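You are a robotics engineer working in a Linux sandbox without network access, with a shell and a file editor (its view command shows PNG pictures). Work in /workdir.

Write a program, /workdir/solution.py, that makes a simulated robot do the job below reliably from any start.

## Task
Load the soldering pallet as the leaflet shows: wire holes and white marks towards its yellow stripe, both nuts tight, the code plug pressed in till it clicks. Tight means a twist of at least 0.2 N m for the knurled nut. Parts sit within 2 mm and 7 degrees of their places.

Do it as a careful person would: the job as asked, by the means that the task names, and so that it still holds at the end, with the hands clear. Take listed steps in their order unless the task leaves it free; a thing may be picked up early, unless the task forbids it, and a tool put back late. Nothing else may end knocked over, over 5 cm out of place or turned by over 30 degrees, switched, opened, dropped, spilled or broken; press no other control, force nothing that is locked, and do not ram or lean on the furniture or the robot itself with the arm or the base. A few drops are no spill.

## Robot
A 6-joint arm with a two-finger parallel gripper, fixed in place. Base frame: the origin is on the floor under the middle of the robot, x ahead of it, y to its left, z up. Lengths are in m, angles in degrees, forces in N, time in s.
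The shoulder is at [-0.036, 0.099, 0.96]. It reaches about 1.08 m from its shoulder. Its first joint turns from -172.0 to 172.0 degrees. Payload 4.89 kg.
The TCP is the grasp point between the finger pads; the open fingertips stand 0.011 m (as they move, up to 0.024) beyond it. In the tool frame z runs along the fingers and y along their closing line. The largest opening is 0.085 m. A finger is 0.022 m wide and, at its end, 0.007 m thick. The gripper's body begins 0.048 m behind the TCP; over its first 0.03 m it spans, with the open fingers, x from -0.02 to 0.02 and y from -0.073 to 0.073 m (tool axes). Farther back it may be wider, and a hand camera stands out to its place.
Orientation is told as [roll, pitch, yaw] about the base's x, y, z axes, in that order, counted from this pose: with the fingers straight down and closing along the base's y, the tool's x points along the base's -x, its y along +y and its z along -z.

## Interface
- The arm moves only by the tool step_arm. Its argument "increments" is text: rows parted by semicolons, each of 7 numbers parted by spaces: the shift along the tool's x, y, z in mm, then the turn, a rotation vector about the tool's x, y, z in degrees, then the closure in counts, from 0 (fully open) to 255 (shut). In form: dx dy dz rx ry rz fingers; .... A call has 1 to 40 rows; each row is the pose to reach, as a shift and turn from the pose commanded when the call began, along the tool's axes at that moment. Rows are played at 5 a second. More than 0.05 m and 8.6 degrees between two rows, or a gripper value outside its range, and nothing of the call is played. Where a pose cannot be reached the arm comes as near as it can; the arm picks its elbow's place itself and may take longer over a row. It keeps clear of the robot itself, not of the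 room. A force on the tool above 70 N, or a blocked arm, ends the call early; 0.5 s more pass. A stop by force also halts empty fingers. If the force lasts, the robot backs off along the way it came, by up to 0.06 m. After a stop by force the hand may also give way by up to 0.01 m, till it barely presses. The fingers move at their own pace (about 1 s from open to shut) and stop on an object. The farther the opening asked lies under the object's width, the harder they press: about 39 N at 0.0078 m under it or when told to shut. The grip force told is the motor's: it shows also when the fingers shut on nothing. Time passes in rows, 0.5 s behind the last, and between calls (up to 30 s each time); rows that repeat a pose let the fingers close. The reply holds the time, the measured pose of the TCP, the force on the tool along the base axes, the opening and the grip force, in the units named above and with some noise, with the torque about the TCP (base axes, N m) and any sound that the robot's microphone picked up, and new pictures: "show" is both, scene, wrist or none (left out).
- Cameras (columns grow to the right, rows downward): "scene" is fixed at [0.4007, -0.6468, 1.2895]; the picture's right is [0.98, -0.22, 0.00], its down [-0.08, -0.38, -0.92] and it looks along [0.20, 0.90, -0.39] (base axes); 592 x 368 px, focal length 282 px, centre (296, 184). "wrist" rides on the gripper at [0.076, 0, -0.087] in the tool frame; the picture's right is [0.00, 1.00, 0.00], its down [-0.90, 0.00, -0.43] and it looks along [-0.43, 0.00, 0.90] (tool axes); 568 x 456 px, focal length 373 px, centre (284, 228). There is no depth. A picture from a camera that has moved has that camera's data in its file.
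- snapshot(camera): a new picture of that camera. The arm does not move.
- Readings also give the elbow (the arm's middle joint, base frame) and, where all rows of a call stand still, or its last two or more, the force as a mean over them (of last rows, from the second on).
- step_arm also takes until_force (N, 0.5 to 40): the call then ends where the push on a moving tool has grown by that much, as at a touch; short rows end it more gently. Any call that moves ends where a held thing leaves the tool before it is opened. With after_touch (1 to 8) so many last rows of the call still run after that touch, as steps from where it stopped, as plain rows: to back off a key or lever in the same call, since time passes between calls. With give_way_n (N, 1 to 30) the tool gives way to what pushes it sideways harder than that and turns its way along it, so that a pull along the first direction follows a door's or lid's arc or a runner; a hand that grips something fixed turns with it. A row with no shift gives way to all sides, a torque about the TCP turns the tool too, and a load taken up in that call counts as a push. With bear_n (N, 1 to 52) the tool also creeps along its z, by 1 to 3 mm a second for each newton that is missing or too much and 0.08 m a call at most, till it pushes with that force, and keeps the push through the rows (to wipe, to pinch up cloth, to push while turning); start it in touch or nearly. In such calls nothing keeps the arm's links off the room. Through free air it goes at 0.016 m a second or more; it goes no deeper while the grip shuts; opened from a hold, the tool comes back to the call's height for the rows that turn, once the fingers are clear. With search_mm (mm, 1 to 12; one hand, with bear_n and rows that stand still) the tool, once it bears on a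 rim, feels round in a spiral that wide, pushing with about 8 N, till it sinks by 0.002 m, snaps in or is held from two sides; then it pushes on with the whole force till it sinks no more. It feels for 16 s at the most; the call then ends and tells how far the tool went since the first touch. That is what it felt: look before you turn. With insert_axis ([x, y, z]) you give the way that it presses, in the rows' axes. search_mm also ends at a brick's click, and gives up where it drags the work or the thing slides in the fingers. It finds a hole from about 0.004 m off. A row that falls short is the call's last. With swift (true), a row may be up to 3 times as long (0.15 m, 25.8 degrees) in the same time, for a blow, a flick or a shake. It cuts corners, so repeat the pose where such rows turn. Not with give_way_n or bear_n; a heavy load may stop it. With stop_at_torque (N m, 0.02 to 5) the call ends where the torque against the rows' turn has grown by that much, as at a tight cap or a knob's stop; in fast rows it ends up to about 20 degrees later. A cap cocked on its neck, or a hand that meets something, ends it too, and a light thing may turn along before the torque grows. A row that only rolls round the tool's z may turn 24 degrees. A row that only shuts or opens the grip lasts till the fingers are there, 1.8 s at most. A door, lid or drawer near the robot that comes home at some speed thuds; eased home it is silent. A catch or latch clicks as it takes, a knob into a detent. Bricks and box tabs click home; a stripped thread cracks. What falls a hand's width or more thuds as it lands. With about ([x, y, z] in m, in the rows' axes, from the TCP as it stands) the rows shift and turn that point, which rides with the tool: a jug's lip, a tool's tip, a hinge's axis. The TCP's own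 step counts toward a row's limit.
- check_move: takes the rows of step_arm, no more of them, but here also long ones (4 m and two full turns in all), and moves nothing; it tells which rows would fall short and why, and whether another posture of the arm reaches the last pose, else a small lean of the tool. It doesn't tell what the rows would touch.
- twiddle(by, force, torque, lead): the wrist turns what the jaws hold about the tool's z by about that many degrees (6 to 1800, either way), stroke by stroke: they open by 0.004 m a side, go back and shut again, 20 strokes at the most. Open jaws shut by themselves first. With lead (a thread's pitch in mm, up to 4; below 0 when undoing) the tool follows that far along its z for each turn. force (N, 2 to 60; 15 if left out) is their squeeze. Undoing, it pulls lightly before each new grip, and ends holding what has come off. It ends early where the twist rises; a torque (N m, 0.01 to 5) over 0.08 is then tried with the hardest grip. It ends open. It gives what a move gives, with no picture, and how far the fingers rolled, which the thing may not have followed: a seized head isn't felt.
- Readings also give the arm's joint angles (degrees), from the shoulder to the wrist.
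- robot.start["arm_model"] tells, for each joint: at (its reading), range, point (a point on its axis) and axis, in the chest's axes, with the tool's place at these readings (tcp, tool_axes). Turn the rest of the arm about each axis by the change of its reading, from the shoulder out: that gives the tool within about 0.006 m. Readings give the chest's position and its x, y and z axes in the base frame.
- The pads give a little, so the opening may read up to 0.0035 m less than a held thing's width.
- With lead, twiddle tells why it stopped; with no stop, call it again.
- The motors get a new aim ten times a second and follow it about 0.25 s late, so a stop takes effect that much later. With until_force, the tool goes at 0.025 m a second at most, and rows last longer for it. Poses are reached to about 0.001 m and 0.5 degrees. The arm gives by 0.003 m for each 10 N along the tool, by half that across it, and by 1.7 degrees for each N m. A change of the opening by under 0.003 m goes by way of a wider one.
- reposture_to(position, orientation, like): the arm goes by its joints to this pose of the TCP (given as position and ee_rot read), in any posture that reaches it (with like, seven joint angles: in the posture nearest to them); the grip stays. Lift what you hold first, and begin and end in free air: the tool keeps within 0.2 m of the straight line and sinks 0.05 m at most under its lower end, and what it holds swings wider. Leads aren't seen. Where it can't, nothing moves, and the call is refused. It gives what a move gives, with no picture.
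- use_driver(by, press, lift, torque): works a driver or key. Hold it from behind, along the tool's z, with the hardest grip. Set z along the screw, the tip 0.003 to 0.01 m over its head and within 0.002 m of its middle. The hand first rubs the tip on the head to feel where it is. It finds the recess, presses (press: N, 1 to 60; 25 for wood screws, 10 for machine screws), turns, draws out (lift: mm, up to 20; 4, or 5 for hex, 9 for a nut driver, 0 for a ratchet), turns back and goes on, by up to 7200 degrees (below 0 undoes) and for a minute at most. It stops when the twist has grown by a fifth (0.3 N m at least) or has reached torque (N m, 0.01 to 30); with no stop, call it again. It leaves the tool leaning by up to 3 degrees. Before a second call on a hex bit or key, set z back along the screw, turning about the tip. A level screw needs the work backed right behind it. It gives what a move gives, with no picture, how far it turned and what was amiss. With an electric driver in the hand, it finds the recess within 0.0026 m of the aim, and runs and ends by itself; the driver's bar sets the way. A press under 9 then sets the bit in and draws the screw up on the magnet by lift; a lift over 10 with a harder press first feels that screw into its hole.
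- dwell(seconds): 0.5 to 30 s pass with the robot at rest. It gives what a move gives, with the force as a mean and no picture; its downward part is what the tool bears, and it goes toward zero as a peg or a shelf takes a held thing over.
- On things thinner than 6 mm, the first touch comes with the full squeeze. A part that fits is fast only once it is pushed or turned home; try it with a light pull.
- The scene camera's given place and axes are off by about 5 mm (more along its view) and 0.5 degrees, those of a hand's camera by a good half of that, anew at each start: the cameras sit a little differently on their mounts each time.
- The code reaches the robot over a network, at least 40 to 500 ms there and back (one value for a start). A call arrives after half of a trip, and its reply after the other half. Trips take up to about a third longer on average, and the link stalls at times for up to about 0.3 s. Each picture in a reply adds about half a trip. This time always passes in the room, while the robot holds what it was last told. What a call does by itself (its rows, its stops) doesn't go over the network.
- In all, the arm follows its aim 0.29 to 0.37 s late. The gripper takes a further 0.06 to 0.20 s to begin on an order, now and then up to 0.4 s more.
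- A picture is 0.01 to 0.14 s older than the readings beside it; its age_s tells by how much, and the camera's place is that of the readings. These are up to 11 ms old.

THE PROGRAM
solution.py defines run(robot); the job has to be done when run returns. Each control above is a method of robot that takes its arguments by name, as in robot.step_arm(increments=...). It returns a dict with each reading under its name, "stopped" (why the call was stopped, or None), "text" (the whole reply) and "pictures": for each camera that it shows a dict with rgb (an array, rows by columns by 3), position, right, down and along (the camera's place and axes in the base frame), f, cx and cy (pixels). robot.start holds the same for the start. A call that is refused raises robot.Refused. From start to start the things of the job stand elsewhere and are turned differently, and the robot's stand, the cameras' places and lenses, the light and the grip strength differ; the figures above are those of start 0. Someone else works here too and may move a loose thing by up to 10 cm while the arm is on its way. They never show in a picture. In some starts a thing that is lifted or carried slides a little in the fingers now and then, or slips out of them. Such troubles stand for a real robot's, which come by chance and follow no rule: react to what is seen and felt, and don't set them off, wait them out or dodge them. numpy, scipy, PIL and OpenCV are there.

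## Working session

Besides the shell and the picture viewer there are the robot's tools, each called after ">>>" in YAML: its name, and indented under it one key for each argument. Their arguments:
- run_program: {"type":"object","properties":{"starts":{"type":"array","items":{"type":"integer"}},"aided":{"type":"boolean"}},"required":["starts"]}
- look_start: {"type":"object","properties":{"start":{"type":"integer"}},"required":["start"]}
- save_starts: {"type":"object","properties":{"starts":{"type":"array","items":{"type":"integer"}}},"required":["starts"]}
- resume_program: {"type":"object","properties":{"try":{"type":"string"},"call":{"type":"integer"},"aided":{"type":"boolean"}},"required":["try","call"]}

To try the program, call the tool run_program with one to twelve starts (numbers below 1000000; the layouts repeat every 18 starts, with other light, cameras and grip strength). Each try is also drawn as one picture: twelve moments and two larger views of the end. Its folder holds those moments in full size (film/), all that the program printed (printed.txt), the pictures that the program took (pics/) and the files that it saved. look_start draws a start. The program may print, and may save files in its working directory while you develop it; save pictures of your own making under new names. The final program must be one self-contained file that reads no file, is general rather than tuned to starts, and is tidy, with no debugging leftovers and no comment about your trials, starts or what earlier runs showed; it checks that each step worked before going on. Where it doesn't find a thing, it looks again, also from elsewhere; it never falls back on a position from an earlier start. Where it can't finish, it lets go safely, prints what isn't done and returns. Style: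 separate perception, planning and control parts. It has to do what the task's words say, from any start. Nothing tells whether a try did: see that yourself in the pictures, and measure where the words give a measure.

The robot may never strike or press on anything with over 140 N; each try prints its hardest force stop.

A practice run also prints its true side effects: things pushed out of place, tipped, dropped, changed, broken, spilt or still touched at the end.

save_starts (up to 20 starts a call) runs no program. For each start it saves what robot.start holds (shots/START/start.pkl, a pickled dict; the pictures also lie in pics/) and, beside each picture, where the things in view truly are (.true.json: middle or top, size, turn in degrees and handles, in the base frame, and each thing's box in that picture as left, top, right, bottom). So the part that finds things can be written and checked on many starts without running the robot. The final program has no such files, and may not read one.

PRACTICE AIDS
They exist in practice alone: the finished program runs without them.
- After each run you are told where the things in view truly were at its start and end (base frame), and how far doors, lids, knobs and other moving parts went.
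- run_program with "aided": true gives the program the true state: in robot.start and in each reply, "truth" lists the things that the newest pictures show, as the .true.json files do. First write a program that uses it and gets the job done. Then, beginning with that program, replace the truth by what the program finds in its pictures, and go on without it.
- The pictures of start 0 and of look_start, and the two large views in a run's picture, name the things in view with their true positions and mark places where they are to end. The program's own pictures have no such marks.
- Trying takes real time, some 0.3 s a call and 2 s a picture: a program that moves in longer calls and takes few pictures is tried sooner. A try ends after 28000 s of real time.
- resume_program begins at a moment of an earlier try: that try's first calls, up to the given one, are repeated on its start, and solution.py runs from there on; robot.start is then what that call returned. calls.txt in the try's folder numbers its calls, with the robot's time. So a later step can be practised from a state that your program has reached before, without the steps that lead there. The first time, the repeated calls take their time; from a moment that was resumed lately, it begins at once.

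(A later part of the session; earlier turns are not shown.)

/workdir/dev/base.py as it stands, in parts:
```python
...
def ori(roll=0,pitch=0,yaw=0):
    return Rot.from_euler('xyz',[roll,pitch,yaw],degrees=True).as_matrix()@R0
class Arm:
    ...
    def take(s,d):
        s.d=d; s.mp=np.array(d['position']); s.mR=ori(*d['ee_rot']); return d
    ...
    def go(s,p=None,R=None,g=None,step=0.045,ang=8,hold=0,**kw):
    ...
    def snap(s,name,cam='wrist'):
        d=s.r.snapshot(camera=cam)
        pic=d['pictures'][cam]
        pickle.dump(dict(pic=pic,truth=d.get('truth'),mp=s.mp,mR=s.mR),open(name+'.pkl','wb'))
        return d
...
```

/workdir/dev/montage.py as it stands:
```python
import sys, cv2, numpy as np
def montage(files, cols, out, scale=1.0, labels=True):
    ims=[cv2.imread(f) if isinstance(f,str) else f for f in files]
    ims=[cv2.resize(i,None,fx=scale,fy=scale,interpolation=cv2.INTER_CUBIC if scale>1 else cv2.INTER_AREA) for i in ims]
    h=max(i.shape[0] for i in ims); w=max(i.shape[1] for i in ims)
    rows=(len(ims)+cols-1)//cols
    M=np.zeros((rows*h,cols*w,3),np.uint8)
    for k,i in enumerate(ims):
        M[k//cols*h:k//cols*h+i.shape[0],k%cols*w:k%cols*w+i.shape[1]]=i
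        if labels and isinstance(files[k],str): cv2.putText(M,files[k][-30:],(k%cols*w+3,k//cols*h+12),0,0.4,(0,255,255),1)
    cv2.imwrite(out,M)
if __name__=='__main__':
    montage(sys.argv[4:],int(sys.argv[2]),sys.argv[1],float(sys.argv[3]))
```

```bash
cd /workdir; ls runs/003_start13 | tr '\n' ' '; cat > dev/pk.py <<'E'
import pickle,cv2,numpy as np,sys
sys.path.insert(0,'/workdir/dev')
from montage import montage
def load(f): return pickle.load(open(f,'rb'))
def bgr(f): return np.ascontiguousarray(load(f)['pic']['rgb'][...,::-1])
E
python3 - <<'E'
import sys; sys.path.insert(0,'dev')
from pk import *
import glob,os
D='runs/003_start13/'
fs=glob.glob(D+'**/*.pkl',recursive=True); D=os.path.dirname(fs[0])+'/'; print(D)
for f in sorted(fs):
    d=load(f); print(os.path.basename(f),d['mp'],np.round(d['pic']['position'],3),end=' | ')
def crop(n,s=150):
    im=bgr(D+n+'.pkl'); im=im[228-s:228+s,284-s:284+s]
    im=np.clip(im.astype(float)*1.4,0,255).astype(np.uint8)
    return cv2.rotate(im,cv2.ROTATE_180)
montage([crop(n,60) for n in 'term0 term1 term2 term3 rel0 rel1 rel2 rel3 plug0 plug1 nut0 nut1'.split()],4,'view/a.png',3.5)
E
```

```text
all.pkl bar0.pkl bar1.pkl brd0.pkl brd1.pkl brd2.pkl calls.txt film film.png nut0.pkl nut1.pkl pal0.pkl pal1.pkl pal2.pkl palo0.pkl palo1.pkl palo2.pkl pals.pkl pics plug0.pkl plug1.pkl printed.txt rel0.pkl rel1.pkl rel2.pkl rel3.pkl solution.py term0.pkl term1.pkl term2.pkl term3.pkl runs/003_start13/
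all.pkl [0.6285 0.3858 1.1007] [0.596 0.386 1.212] | bar0.pkl [0.5815 0.2213 0.8929] [0.58  0.188 1.004] | bar1.pkl [0.5787 0.0965 0.8569] [ 0.578 -0.013  0.893] | brd0.pkl [0.5152 0.4224 0.784 ] [0.482 0.421 0.895] | brd1.pkl [0.479  0.4236 0.7949] [0.377 0.424 0.85 ] | brd2.pkl [0.4852 0.4184 0.7951] [0.484 0.317 0.85 ] | nut0.pkl [0.5179 0.0662 0.7813] [0.484 0.065 0.892] | nut1.pkl [0.4722 0.0633 0.7896] [0.362 0.064 0.826] | pal0.pkl [0.6555 0.4889 0.8182] [0.623 0.489 0.93 ] | pal1.pkl [0.6558 0.3846 0.8202] [0.623 0.384 0.932] | pal2.pkl [0.6566 0.2803 0.8182] [0.624 0.28  0.929] | palo0.pkl [0.6107 0.4899 0.825 ] [0.514 0.489 0.89 ] | palo1.pkl [0.6108 0.3848 0.8248] [0.515 0.384 0.889] | palo2.pkl [0.611  0.28   0.8249] [0.515 0.28  0.889] | pals.pkl [0.625  0.2652 0.8243] [0.624 0.169 0.889] | plug0.pkl [0.3878 0.2149 0.7994] [0.286 0.215 0.854] | plug1.pkl [0.4316 0.2157 0.7928] [0.398 0.215 0.904] | rel0.pkl [0.5963 0.6942 0.7541] [0.528 0.746 0.831] | rel1.pkl [0.407  0.6263 0.7965] [0.46  0.553 0.868] | rel2.pkl [0.411  0.6225 0.7964] [0.356 0.694 0.869] | rel3.pkl [0.4392 0.6252 0.7858] [0.406 0.624 0.897] | term0.pkl [0.7399 0.5552 0.7972] [0.663 0.555 0.884] | term1.pkl [0.7282 0.5674 0.7979] [0.728 0.491 0.885] | term2.pkl [0.7285 0.5444 0.7983] [0.728 0.621 0.886] | term3.pkl [0.7469 0.5511 0.7926] [0.71  0.584 0.897] | 
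```

View /workdir/view/a.png

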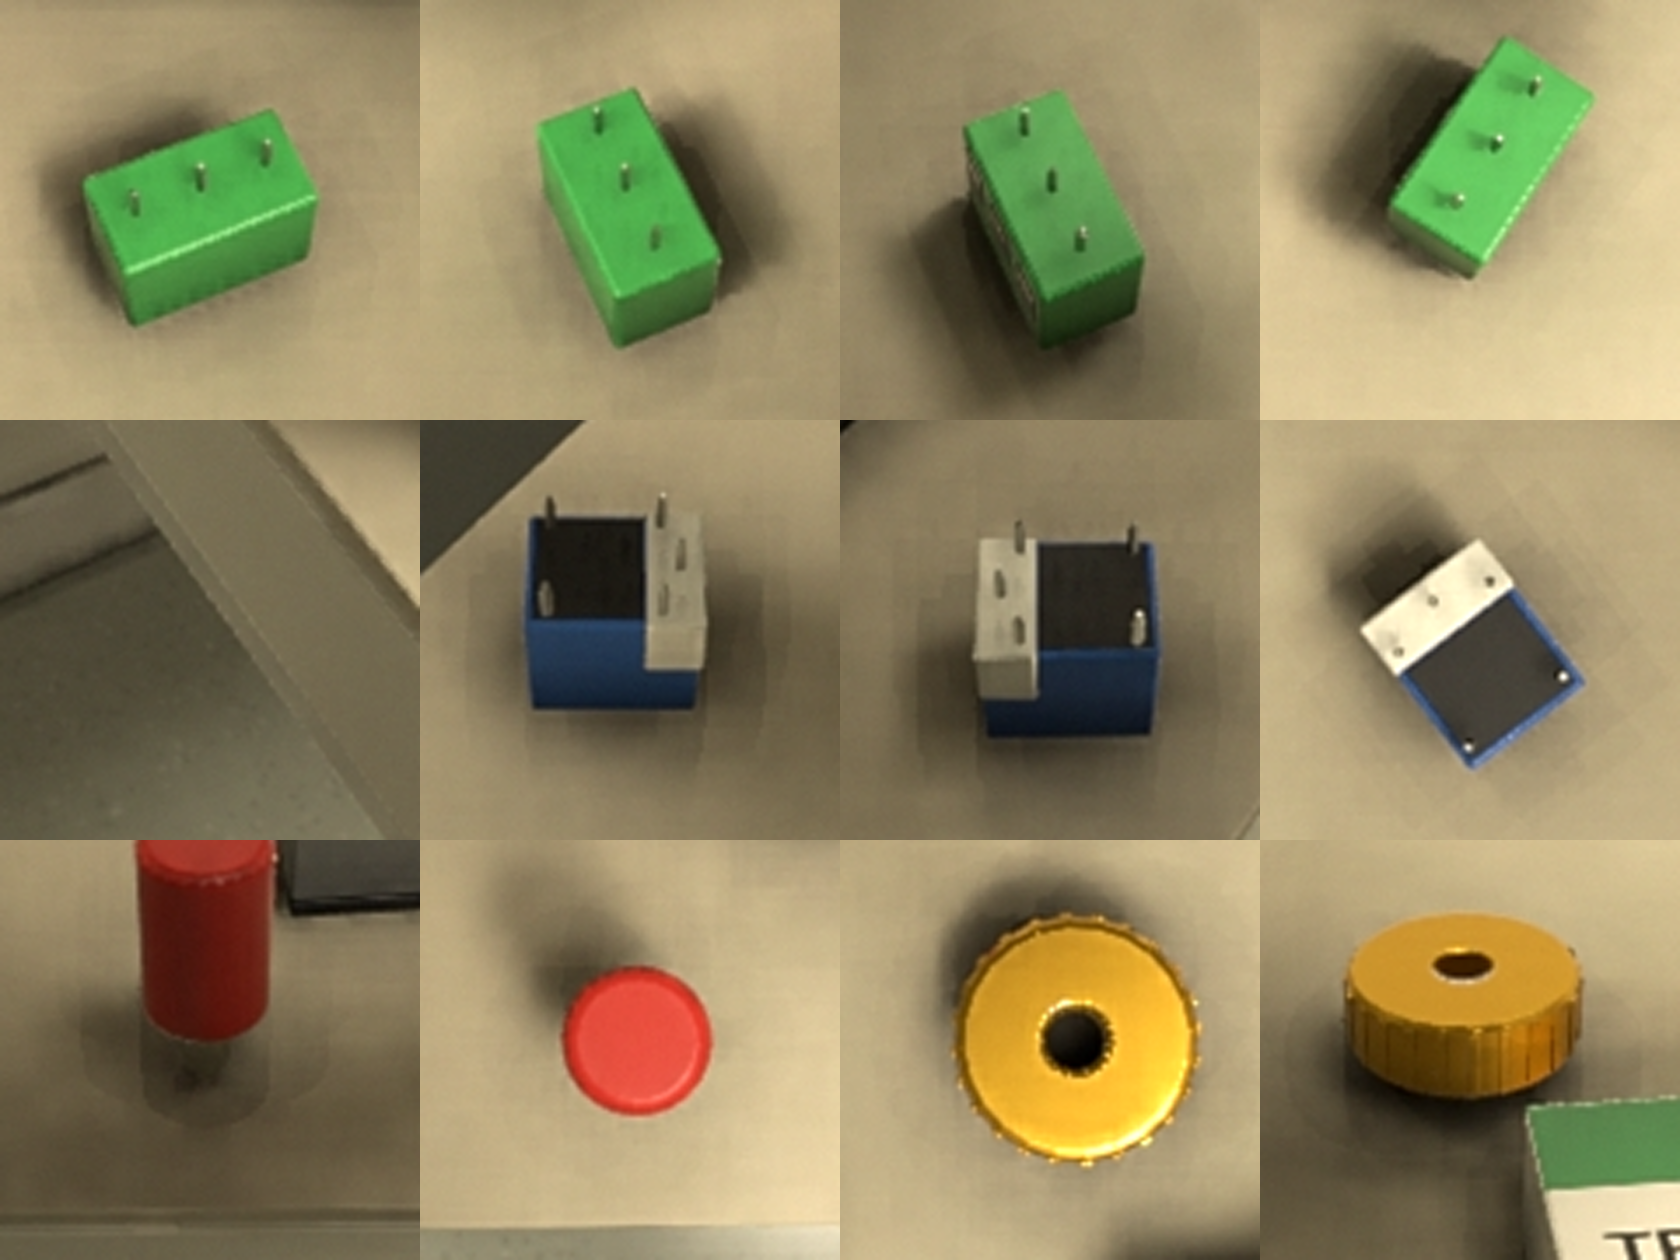

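```bash
cd /workdir; python3 - <<'E'
import sys; sys.path.insert(0,'dev')
from pk import *
D='runs/003_start13/'
def crop(n,s=150):
    im=bgr(D+n+'.pkl')[:330]
    im=np.clip(im.astype(float)*1.4,0,255).astype(np.uint8)
    return cv2.rotate(im,cv2.ROTATE_180)
montage([crop(n,60) for n in 'pal0 pal2 palo0 palo2 pals brd0'.split()],2,'view/a.png',1.6)
montage([crop(n,60) for n in 'brd1 brd2 bar0 bar1'.split()],2,'view/b.png',1.5)
E
sed -n 25,36p runs/003_start13/calls.txt
```

```text
25 43.6 s step_arm
26 43.8 s snapshot
27 46.4 s step_arm
28 46.8 s snapshot
29 48.2 s step_arm
30 50.4 s step_arm
31 50.6 s snapshot
32 55.6 s step_arm
33 57.0 s step_arm
34 57.2 s snapshot
35 62.2 s step_arm
36 64.2 s step_arm
```

View /workdir/view/a.png

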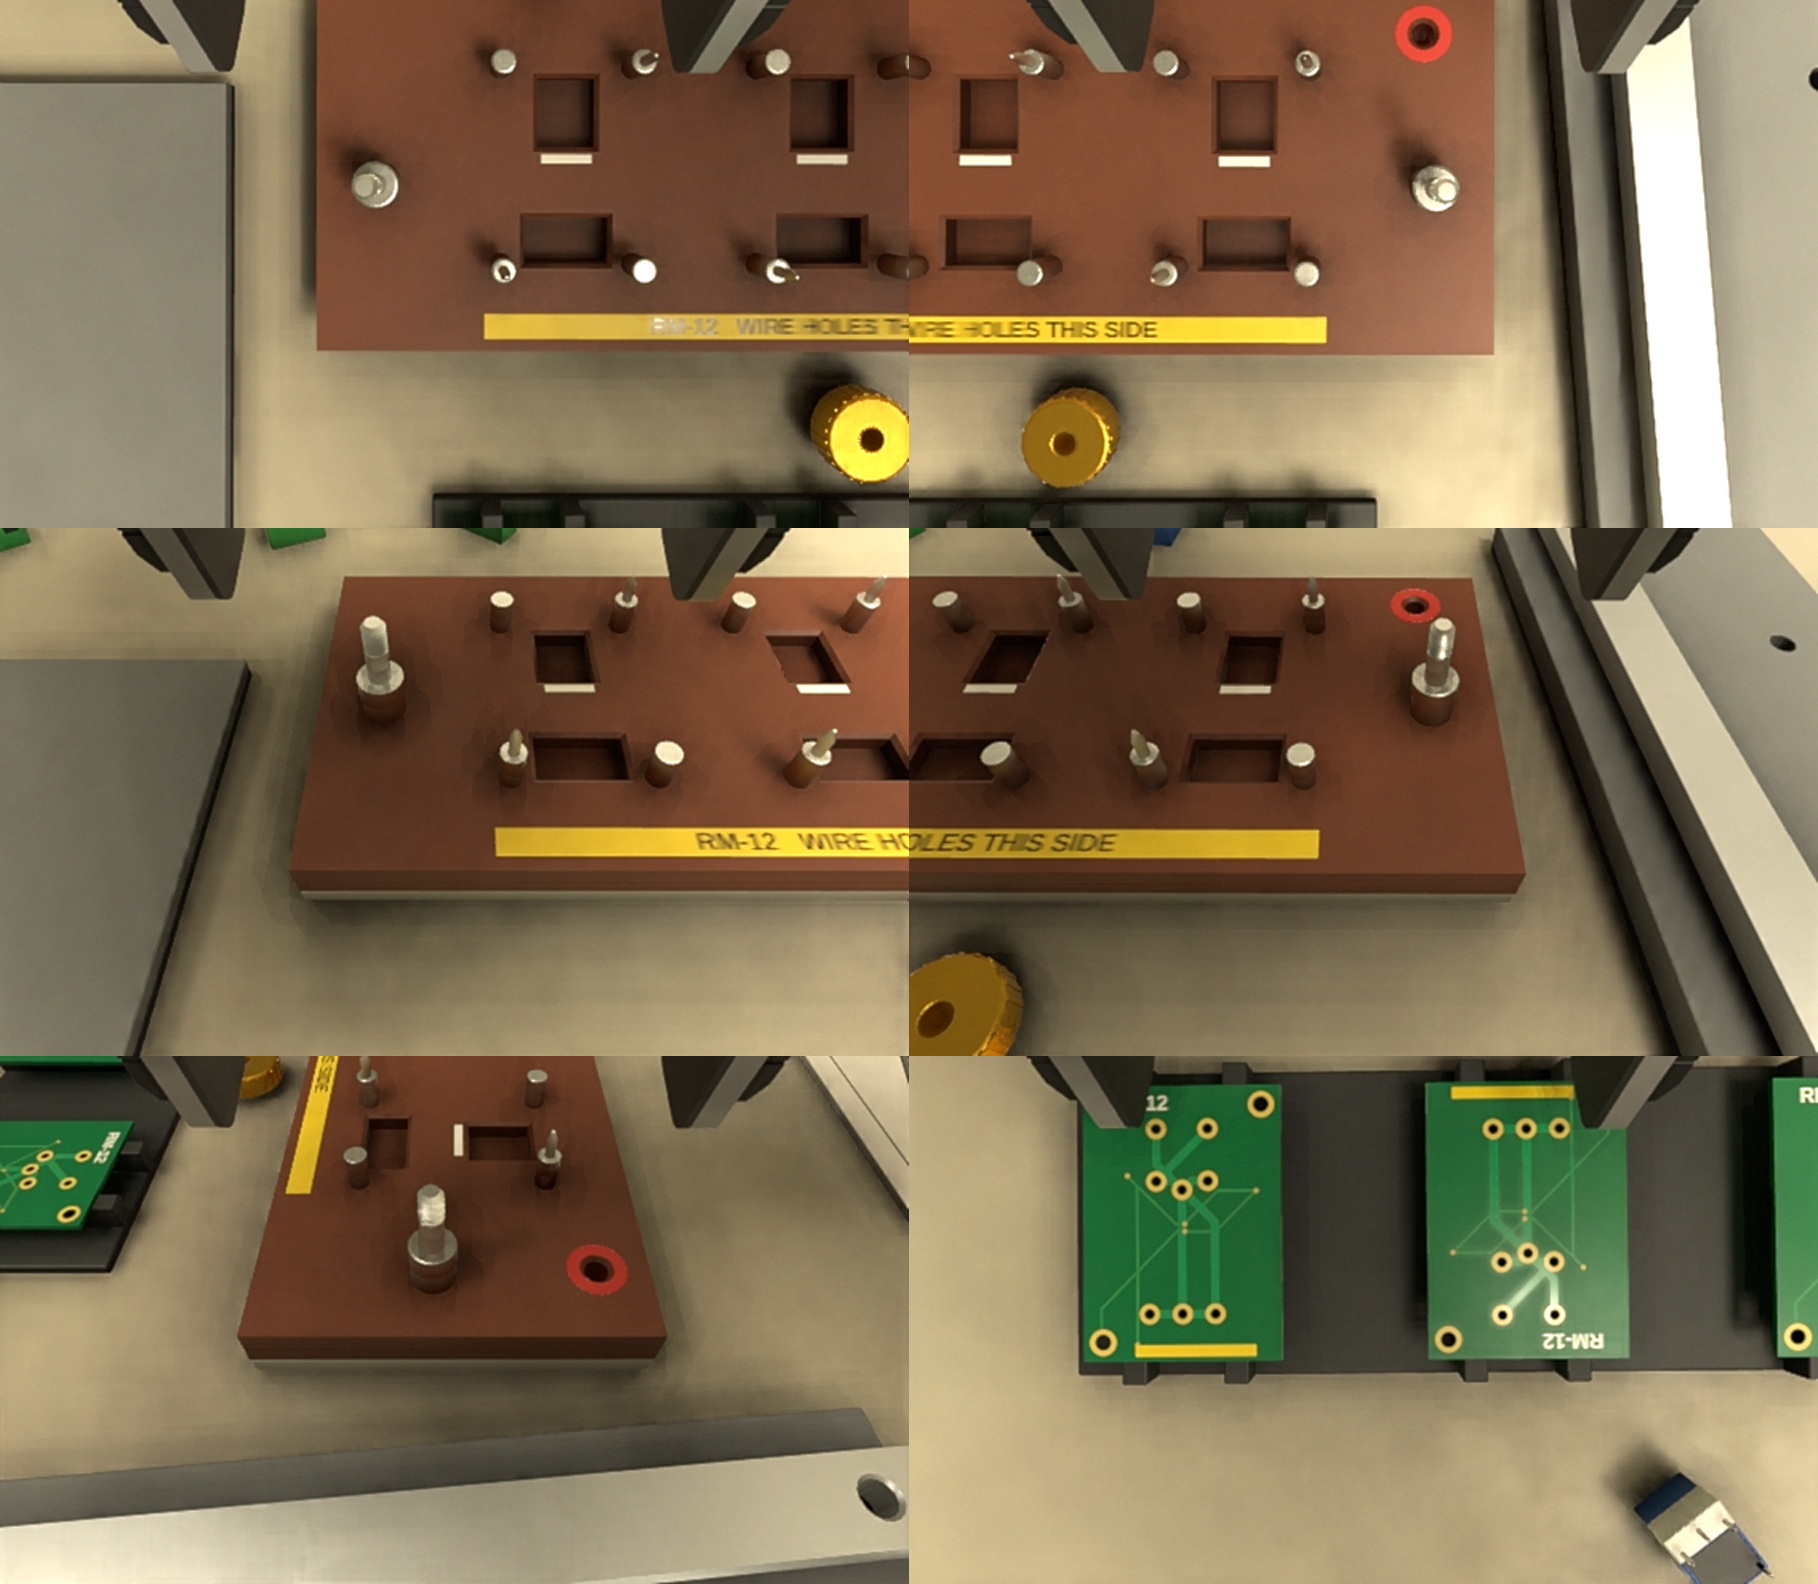

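View /workdir/view/b.png

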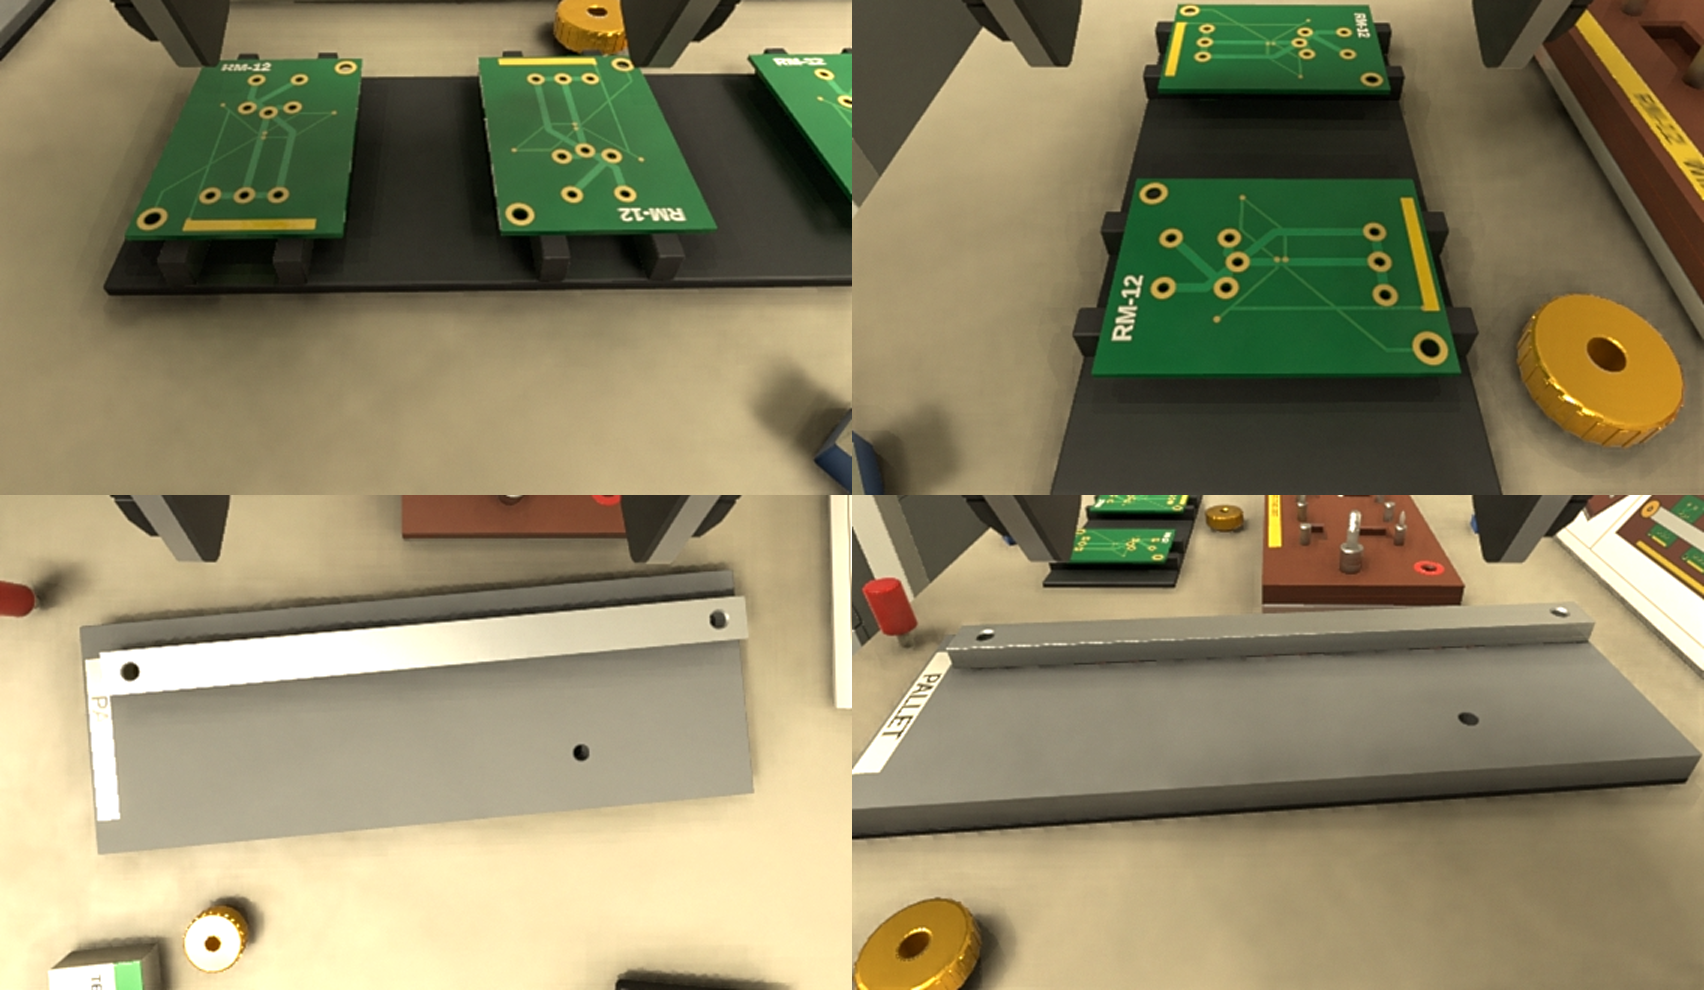

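>>> save_starts:
  starts: [18,19,33,36,1015]

```text
shots/18: start.pkl, pics/000_scene.true.json, pics/000_wrist.true.json
shots/19: start.pkl, pics/000_scene.true.json, pics/000_wrist.true.json
shots/33: start.pkl, pics/000_scene.true.json, pics/000_wrist.true.json
shots/36: start.pkl, pics/000_scene.true.json, pics/000_wrist.true.json
shots/1015: start.pkl, pics/000_scene.true.json, pics/000_wrist.true.json
```

```bash
cd /workdir; python3 - <<'E'
import json,pickle
for s in (0,18,36,1,19,15,33):
    t=json.load(open(f'shots/{s}/pics/000_wrist.true.json'))['things']+json.load(open(f'shots/{s}/pics/000_scene.true.json'))['things']
    d=pickle.load(open(f'shots/{s}/start.pkl','rb'))
    seen={}
    for x in t: seen[(x['name'],tuple(x['centre']))]=x
    print('==',s,d['position'],d['pictures']['wrist']['f'],d['pictures']['scene']['f'],'; '.join(f"{k[0][:9]} {x['centre']} y{x['yaw']:.0f} t{x['tilt']}" for k,x in sorted(seen.items()) if k[0] in('clamp bar','knurled nut','code plug')))
E
```

```text
== 0 [0.3314, 0.4515, 1.0182] 373.4 281.9 clamp bar [0.565, 0.188, 0.761] y5 t0; code plug [0.532, 0.037, 0.757] y43 t0; knurled n [0.47, 0.238, 0.746] y103 t180; knurled n [0.502, 0.399, 0.761] y-146 t0
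== 18 [0.4582, 0.2106, 1.0108] 373.4 299.5 clamp bar [0.565, 0.188, 0.761] y5 t0; code plug [0.532, 0.037, 0.757] y43 t0; knurled n [0.47, 0.238, 0.746] y103 t180; knurled n [0.502, 0.399, 0.761] y-146 t0
== 36 [0.2891, 0.3804, 1.0079] 373.4 274.0 clamp bar [0.565, 0.188, 0.761] y5 t0; code plug [0.532, 0.037, 0.757] y43 t0; knurled n [0.47, 0.238, 0.746] y103 t180; knurled n [0.502, 0.399, 0.761] y-146 t0
== 1 [0.4369, -0.1301, 1.0717] 373.4 271.4 clamp bar [0.721, 0.077, 0.749] y-8 t90; code plug [0.815, 0.266, 0.757] y-131 t0; knurled n [0.493, 0.289, 0.746] y-96 t0; knurled n [0.553, 0.101, 0.751] y144 t55
== 19 [0.4531, 0.2822, 1.0631] 373.4 289.5 clamp bar [0.721, 0.077, 0.749] y-8 t90; code plug [0.815, 0.266, 0.757] y-131 t0; knurled n [0.493, 0.289, 0.746] y-96 t0; knurled n [0.553, 0.101, 0.751] y144 t55
== 15 [0.5059, 0.1212, 1.0721] 373.4 290.5 clamp bar [0.666, 0.122, 0.761] y-6 t0; code plug [0.791, 0.195, 0.757] y-26 t0
== 33 [0.5451, 0.13, 1.0435] 373.4 249.7 clamp bar [0.666, 0.122, 0.761] y-6 t0; code plug [0.791, 0.195, 0.757] y-26 t0; knurled n [0.584, 0.21, 0.746] y-65 t180; knurled n [0.775, 0.385, 0.746] y87 t0
```

```bash
cd /workdir; cat > dev/tri.py <<'E'
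import sys; sys.path.insert(0,'dev')
from pk import *
from scipy.optimize import least_squares
from scipy.spatial.transform import Rotation as Rot
D='runs/003_start13/'
def px(X,Y,s=1.6):
    W=round(568*s);H=round(330*s)
    X%=W;Y%=H
    return np.array([567.5-(X+.5)/s,329.5-(Y+.5)/s])
obs={
'pal2':dict(corner=(1493,354),s1=(1326,317),s2=(1326,343),studtop=(1440,189),should=(1436,188),sock=(1423,34),pf1=(1165,62),pf2=(1306,273),pp1=(1164,272),tip1=(1157,274),pp2=(1307,62),tip2=(1304,62),w1=(1219,156),w2=(1270,156),w3=(1270,166),r1=(1213,78),r3=(1277,154),t1=(1198,217),t2=(1290,217),t4=(1198,271)),
'palo2':dict(corner=(1525,874),s1=(1319,829),s2=(1319,858),studtop=(1442,624),should=(1435,681),sock=(1415,606),pf1=(1188,600),pf2=(1301,752),pp1=(1143,753),tip1=(1137,729),pp2=(1312,601),tip2=(1313,577),w1=(1222,685),w2=(1270,685),w3=(1270,693),r1=(1226,633),r3=(1277,684),t1=(1190,734),t2=(1284,734),t4=(1183,782),back=(1472,578)),
'pals':dict(corner=(237,1336),s1=(311,1193),s2=(286,1193),studtop=(431,1191),should=(432,1243),sock=(596,1269),pf1=(537,1076),pf2=(355,1156),pp1=(366,1076),pp2=(549,1156),tip2=(552,1130),w1=(464,1125),w2=(463,1156),w3=(454,1156),back=(667,1336)),
'pal0':dict(Lcorner=(317,350),Ls1=(484,314),Ls2=(484,339),Lstud=(367,187),Lshould=(375,185),Lpf1=(503,61),Lpf2=(644,270)),
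'palo0':dict(Lcorner=(289,871),Ls1=(496,827),Ls2=(495,856),Lstud=(373,622),Lshould=(379,678),Lpf1=(501,599),Lpf2=(669,751)),
}
names=sorted({n for o in obs.values() for n in o})
cams={k:load(D+k+'.pkl')['pic'] for k in obs}
def res(x):
    dR=Rot.from_rotvec(x[:3]).as_matrix(); dt=x[3:6]; P=dict(zip(names,x[6:].reshape(-1,3))); r=[]
    for k,o in obs.items():
        c=cams[k]; R=np.c_[c['right'],c['down'],c['along']]; p=c['position']+R@dt; R=R@dR
        for n,q in o.items():
            v=R.T@(P[n]-p); r+=list(v[:2]/v[2]*c['f']+[283.5,227.5]-px(*q))
    return np.r_[r,x[:3]/0.005*.3,x[3:6]/0.003*.3,(P['corner'][:2]-[0.573,0.243])/0.0005]
s=least_squares(res,np.r_[np.zeros(6),np.tile([0.62,0.3,0.76],len(names))])
print(np.degrees(s.x[:3]),s.x[3:6]*1000,np.std(s.fun))
for n,p in zip(names,s.x[6:].reshape(-1,3)): print(n,np.round((p-[0.625,0.385,0.74])*1000,1))
E
python3 dev/tri.py
```

```text
[-0.19739972 -0.05767182 -0.24589051] [-0.1767212   0.38264443  2.44276177] 0.4349396886005816
Lcorner [-52.4 141.3  19.8]
Lpf1 [26.7 90.7 31.8]
Lpf2 [-27.6  53.6  31.7]
Ls1 [-41.8  94.5  20.9]
Ls2 [-48.9  94.8  20.5]
Lshould [ -5.8 123.8  32.9]
Lstud [ -5.7 123.2  52.4]
back [  51.4 -142.1   20.3]
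corner [ -52.  -142.1   19.5]
pf1 [ 27.  -53.6  31. ]
pf2 [-27.6 -91.   31. ]
pp1 [-27.9 -53.9  30.9]
pp2 [ 27.2 -90.5  30.6]
r1 [ 24.7 -63.4  19.8]
r3 [  3.5 -81.3  20.2]
s1 [-41.5 -95.5  20. ]
s2 [-48.8 -95.7  20.1]
should [  -5.4 -124.1   32.6]
sock [  37.5 -122.1   19.9]
studtop [  -5.  -123.5   51.2]
t1 [-14.1 -59.8  20. ]
t2 [-14.  -85.   20.1]
t4 [-29.  -60.6  20.2]
tip1 [-26.8 -54.6  38.8]
tip2 [ 26.  -91.   40.6]
w1 [  3.1 -65.5  20.3]
w2 [  3.  -79.5  20.1]
w3 [  0.2 -79.6  20.1]
```

```bash
cd /workdir
ls runs/003_start13/film; python3 - <<'E'
import cv2,glob,sys
sys.path.insert(0,'dev')
from montage import montage
f=sorted(glob.glob('runs/003_start13/film/*'))
print([cv2.imread(x).shape for x in f[:2]])
ims=[cv2.imread('shots/1/pics/000_scene.png')[0:160,470:592],cv2.imread('shots/7/pics/000_scene.png')[40:200,290:420],cv2.imread('shots/5/pics/000_scene.png')[0:140,250:380],cv2.imread('shots/3/pics/000_scene.png')[0:140,250:380]]
montage(ims,4,'view/a.png',3)
E
```

```text
00_0s.png
01_7s.png
02_19s.png
03_27s.png
04_42s.png
05_47s.png
06_62s.png
07_68s.png
08_80s.png
09_87s.png
10_98s.png
11_102s.png
[(400, 640, 3), (400, 640, 3)]
```

View /workdir/view/a.png

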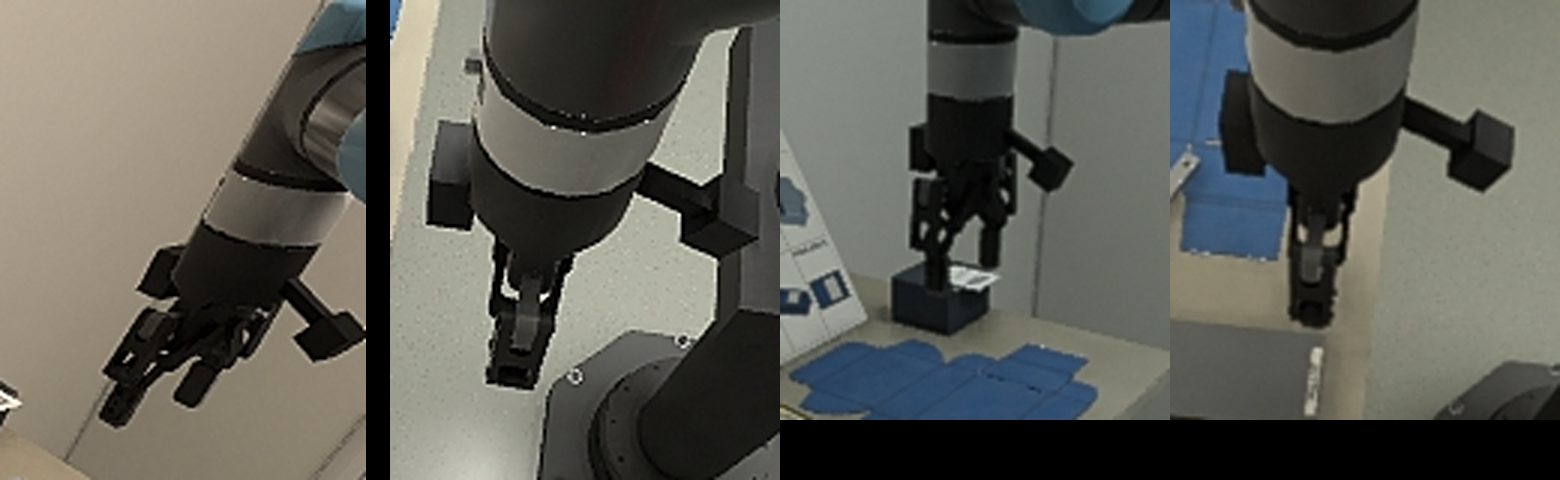

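View /workdir/runs/003_start13/film.png

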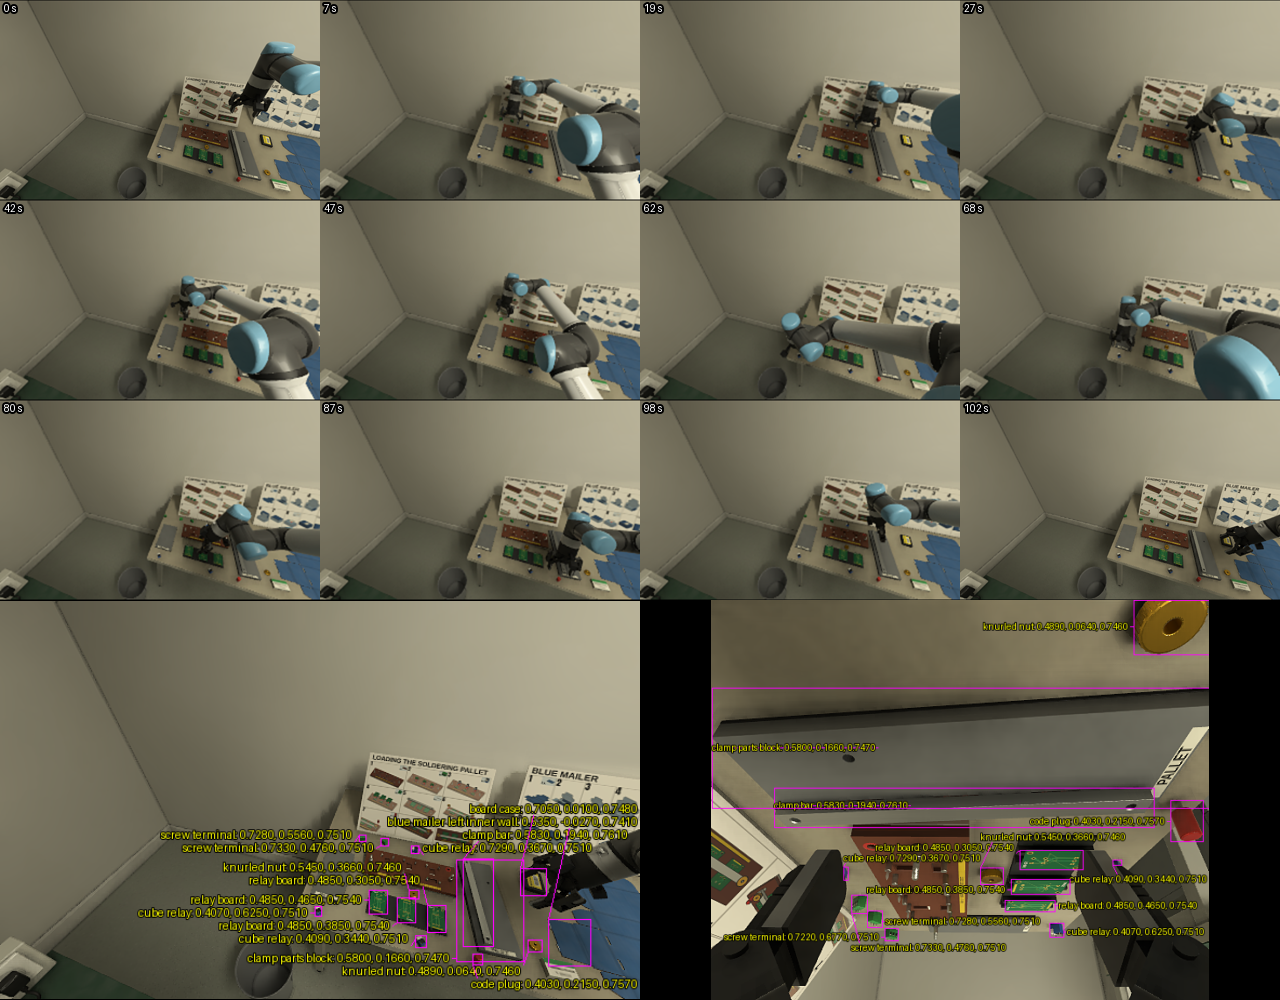

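```bash
cd /workdir; cat dev/base.py > solution.py; cat >> solution.py <<'E'
def head(d): return d['text'].split('clock')[0].strip()
def run(robot):
    a=Arm(robot)
    a.go([0.46,0.62,0.95],ori())
    def err(t): print(t,'%.1f'%a.d['clock'],np.round((a.mp-a.p)*1000,1),np.round(Rot.from_matrix(a.mR@a.R.T).as_rotvec(degrees=True),1))
    err('go')
    for i in range(2): a.go(hold=1); err('stay')
    for dd in ([.3,0,0],[.3,0,0],[.3,0,0],[-.3,0,0],[-.3,0,0],[-1,0,0],[0,.3,0],[0,.3,0],[0,-1,0],[0,0,-10],[0,0,-10],[0,0,20]):
        a.go(a.p+np.array(dd)/1000); err(dd)
    a.take(robot.dwell(seconds=2)); err('dwell')
    a.go([0.46,0.70,0.85])
    for g in (0,60,120,170,210,255):
        d=a.go(g=g); 
        a.go([0.46,0.70,0.775]); f0=a.d['wrist_force']
        d=a.go([0.46,0.70,0.745],step=0.002,until_force=3)
        print(g,d['finger_gap'],d['position'],d['wrist_force'],f0,d['clock'])
        if g==0: print(d['text'][:400])
        d=a.take(robot.dwell(seconds=0.6)); print('   ',d['position'],d['mean force'])
        a.go([0.46,0.70,0.80]); err('up'); a.snap('f%d'%g)
    a.go([0.7,0.55,1.0],g=0)
    d=a.go([0.9,0.6,1.0]); print(d['stopped'],'|',head(d)); err('short')
    a.p,a.R=a.mp.copy(),a.mR.copy()
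    d=a.go([0.7,0.55,1.0]); err('back')
    print(robot.check_move(increments='-400 0 0 0 0 0 0')['text'])
E
```

```text
(no output)
```

>>> run_program:
  starts: [13]

```text
start 13: the program ran to its end; ended at 76 s after 57 calls; force stops 0; side effects: none; picture: runs/005_start13/film.png
truly, at the start (base frame, m): cube relay middle [0.407, 0.625, 0.751], turned 127.0 degrees; relay board middle [0.485, 0.465, 0.754], turned -90.0 degrees; screw terminal middle [0.728, 0.556, 0.751], turned 113.0 degrees; cube relay middle [0.409, 0.344, 0.751], turned 127.0 degrees; relay board middle [0.485, 0.385, 0.754], turned 90.0 degrees; screw terminal middle [0.733, 0.476, 0.751], turned 54.0 degrees; cube relay middle [0.729, 0.367, 0.751], turned 173.0 degrees; relay board middle [0.485, 0.305, 0.754], turned -90.0 degrees; clamp bar middle [0.583, 0.194, 0.761], turned 5.0 degrees; knurled nut middle [0.489, 0.064, 0.746], turned -56.0 degrees; knurled nut middle [0.545, 0.366, 0.746], turned -85.0 degrees; code plug middle [0.403, 0.215, 0.757], turned 132.0 degrees; clamp parts block middle [0.58, 0.166, 0.747], turned -85.0 degrees; soldering pallet middle [0.625, 0.385, 0.766], turned -90.0 degrees; small board rest middle [0.485, 0.385, 0.746], turned -90.0 degrees; leaflet middle [0.866, 0.376, 0.873], turned -89.0 degrees
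truly, at the end (base frame, m): screw terminal middle [0.722, 0.677, 0.751], turned -56.0 degrees; cube relay middle [0.407, 0.625, 0.751], turned 127.0 degrees; relay board middle [0.485, 0.465, 0.754], turned -90.0 degrees; screw terminal middle [0.728, 0.556, 0.751], turned 113.0 degrees; cube relay middle [0.409, 0.344, 0.751], turned 127.0 degrees; relay board middle [0.485, 0.385, 0.754], turned 90.0 degrees; screw terminal middle [0.733, 0.476, 0.751], turned 54.0 degrees; cube relay middle [0.729, 0.367, 0.751], turned 173.0 degrees; relay board middle [0.485, 0.305, 0.754], turned -90.0 degrees; clamp bar middle [0.583, 0.194, 0.761], turned 5.0 degrees; knurled nut middle [0.545, 0.366, 0.746], turned -85.0 degrees; code plug middle [0.403, 0.215, 0.757], turned 132.0 degrees; leaflet middle [0.866, 0.376, 0.873], turned -89.0 degrees; flat parts block middle [0.555, 0.607, 0.744], turned -90.0 degrees; soldering pallet middle [0.625, 0.385, 0.766], turned -90.0 degrees; small board rest middle [0.485, 0.385, 0.746], turned -90.0 degrees
s asked; the commanded pose now lies on the row's line, as far along as the tool got
0 0.0851 [0.4608, 0.7005, 0.7588] [-1.2, 0.2, -0.1] [0.1, -0.2, -0.1] 28.8
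clock: 28.8
position: [0.4608, 0.7005, 0.7588]
ee_rot: [-0.1, 0.0, -0.1]
wrist_force: [-1.2, 0.2, -0.1]
wrist_torque: [-0.04, 0.01, 0.0]
finger_gap: 0.0851
grip_force: 0.2
joint angles: [50.7, 56.6, 0.0, 62.9, 119.5, 90.1, 50.7]
elbow: [0.2801, 0.2759, 1.1958]
joints allow a turn about the tool's z of: [120.0, -220.0]
chest position: [-0.0001, 0.0, 0.96]
chest axes: [[1.0, 0.0, 0.0], [0.0, 1.0, 0.
    [0.4608, 0.7006, 0.7589] [-0.11, 0.04, 0.22]
up 31.2 [-0.1 -1.8 -0.9] [ 0.1 -0.   0.1]
STOP stopped in row 11: the force on the tool changed by as much as was asked; the commanded pose now lies on the row's line, as far along as the tool got
60 0.065 [0.4586, 0.7, 0.7595] [-1.0, 0.5, 0.2] [-0.2, -0.1, -1.0] 36.9
    [0.4586, 0.7001, 0.7596] [-0.16, 0.29, -0.03]
up 39.3 [ 0.4 -1.   0.4] [0.1 0.  0. ]
STOP stopped in row 10: the force on the tool changed by as much as was asked; the commanded pose now lies on the row's line, as far along as the tool got
120 0.0452 [0.4603, 0.6996, 0.7615] [-0.8, 0.4, -0.3] [0.2, -0.1, -0.7] 44.9
    [0.4603, 0.6997, 0.7616] [0.17, -0.24, 0.05]
up 47.2 [ 0.7 -0.3  1.6] [0.1 0.  0. ]
STOP stopped in row 9: the force on the tool changed by as much as was asked; the commanded pose now lies on the row's line, as far along as the tool got
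170 0.0284 [0.4606, 0.6998, 0.7637] [0.0, -0.2, 0.1] [0.1, 0.1, -0.7] 52.5
    [0.4606, 0.6999, 0.7637] [-0.01, 0.02, 0.34]
up 54.8 [ 1.3  0.1 -1.6] [0.1 0.  0. ]
STOP stopped in row 8: the force on the tool changed by as much as was asked; the commanded pose now lies on the row's line, as far along as the tool got
210 0.0151 [0.4598, 0.7006, 0.7643] [0.2, 0.2, 0.6] [0.5, -0.5, 0.1] 59.9
    [0.4598, 0.7006, 0.7643] [0.04, 0.08, -0.13]
up 62.3 [ 0.7 -0.9  1.1] [0.1 0.  0. ]
STOP stopped in row 12: the force on the tool changed by as much as was asked; the commanded pose now lies on the row's line, as far along as the tool got
255 0.0002 [0.4604, 0.6994, 0.7578] [-0.1, -0.1, 0.7] [0.4, 0.4, -0.8] 68.4
    [0.4605, 0.6994, 0.7578] [-0.19, 0.08, -0.13]
up 70.8 [-1.5 -0.3  2. ] [0.1 0.  0. ]
None | 
short 74.7 [-162.8  -39.5   -1.1] [ 0.  -0.4  0.1]
back 75.9 [-0.8 -2.4 -0.6] [0.3 0.3 0. ]
would fall short: row 1 (row 1: joint 3 at its end (1 is at the shoulder); short by 0.351 m and 0.0 degrees; no clear posture reaches the last pose from here)
```

```bash
cd /workdir; head -19 runs/005_start13/printed.txt; python3 - <<'E'
import sys; sys.path.insert(0,'dev')
from pk import *
D='runs/005_start13/'
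montage([bgr(D+'f%d.pkl'%g)[228:] for g in (0,60,120,170,210,255)],3,'view/a.png',1)
E
```

```text
go 3.4 [ 0.5 -0.5 -0.6] [0. 0. 0.]
stay 5.5 [-0.3  0.8 -0.8] [0. 0. 0.]
stay 6.8 [-0.2  0.8 -0.8] [0. 0. 0.]
[0.3, 0, 0] 7.8 [-0.1 -0.4 -0.8] [0. 0. 0.]
[0.3, 0, 0] 8.9 [ 0.4  0.  -1.1] [0. 0. 0.]
[0.3, 0, 0] 9.9 [ 0.1  0.  -1.1] [0. 0. 0.]
[-0.3, 0, 0] 10.9 [ 0.4  0.  -1.1] [0. 0. 0.]
[-0.3, 0, 0] 12.0 [ 0.7  0.  -1.1] [0. 0. 0.]
[-1, 0, 0] 13.0 [-0.7  0.6 -0.7] [0. 0. 0.]
[0, 0.3, 0] 14.1 [-0.6  0.2 -0.7] [0. 0. 0.]
[0, 0.3, 0] 15.1 [-0.6 -0.1 -0.7] [0. 0. 0.]
[0, -1, 0] 16.2 [-0.2 -0.1  0.4] [0. 0. 0.]
[0, 0, -10] 17.2 [-0.3 -0.1  0.1] [0. 0. 0.]
[0, 0, -10] 18.3 [0.6 0.3 0.3] [0. 0. 0.]
[0, 0, 20] 19.3 [ 0.8 -0.7  0.9] [0. 0. 0.]
dwell 22.0 [ 0.8 -0.6  0.8] [0. 0. 0.]
STOP stopped in row 11: the force on the tool changed by as much as was asked; the commanded pose now lies on the row's line, as far along as the tool got
0 0.0851 [0.4608, 0.7005, 0.7588] [-1.2, 0.2, -0.1] [0.1, -0.2, -0.1] 28.8
clock: 28.8
```

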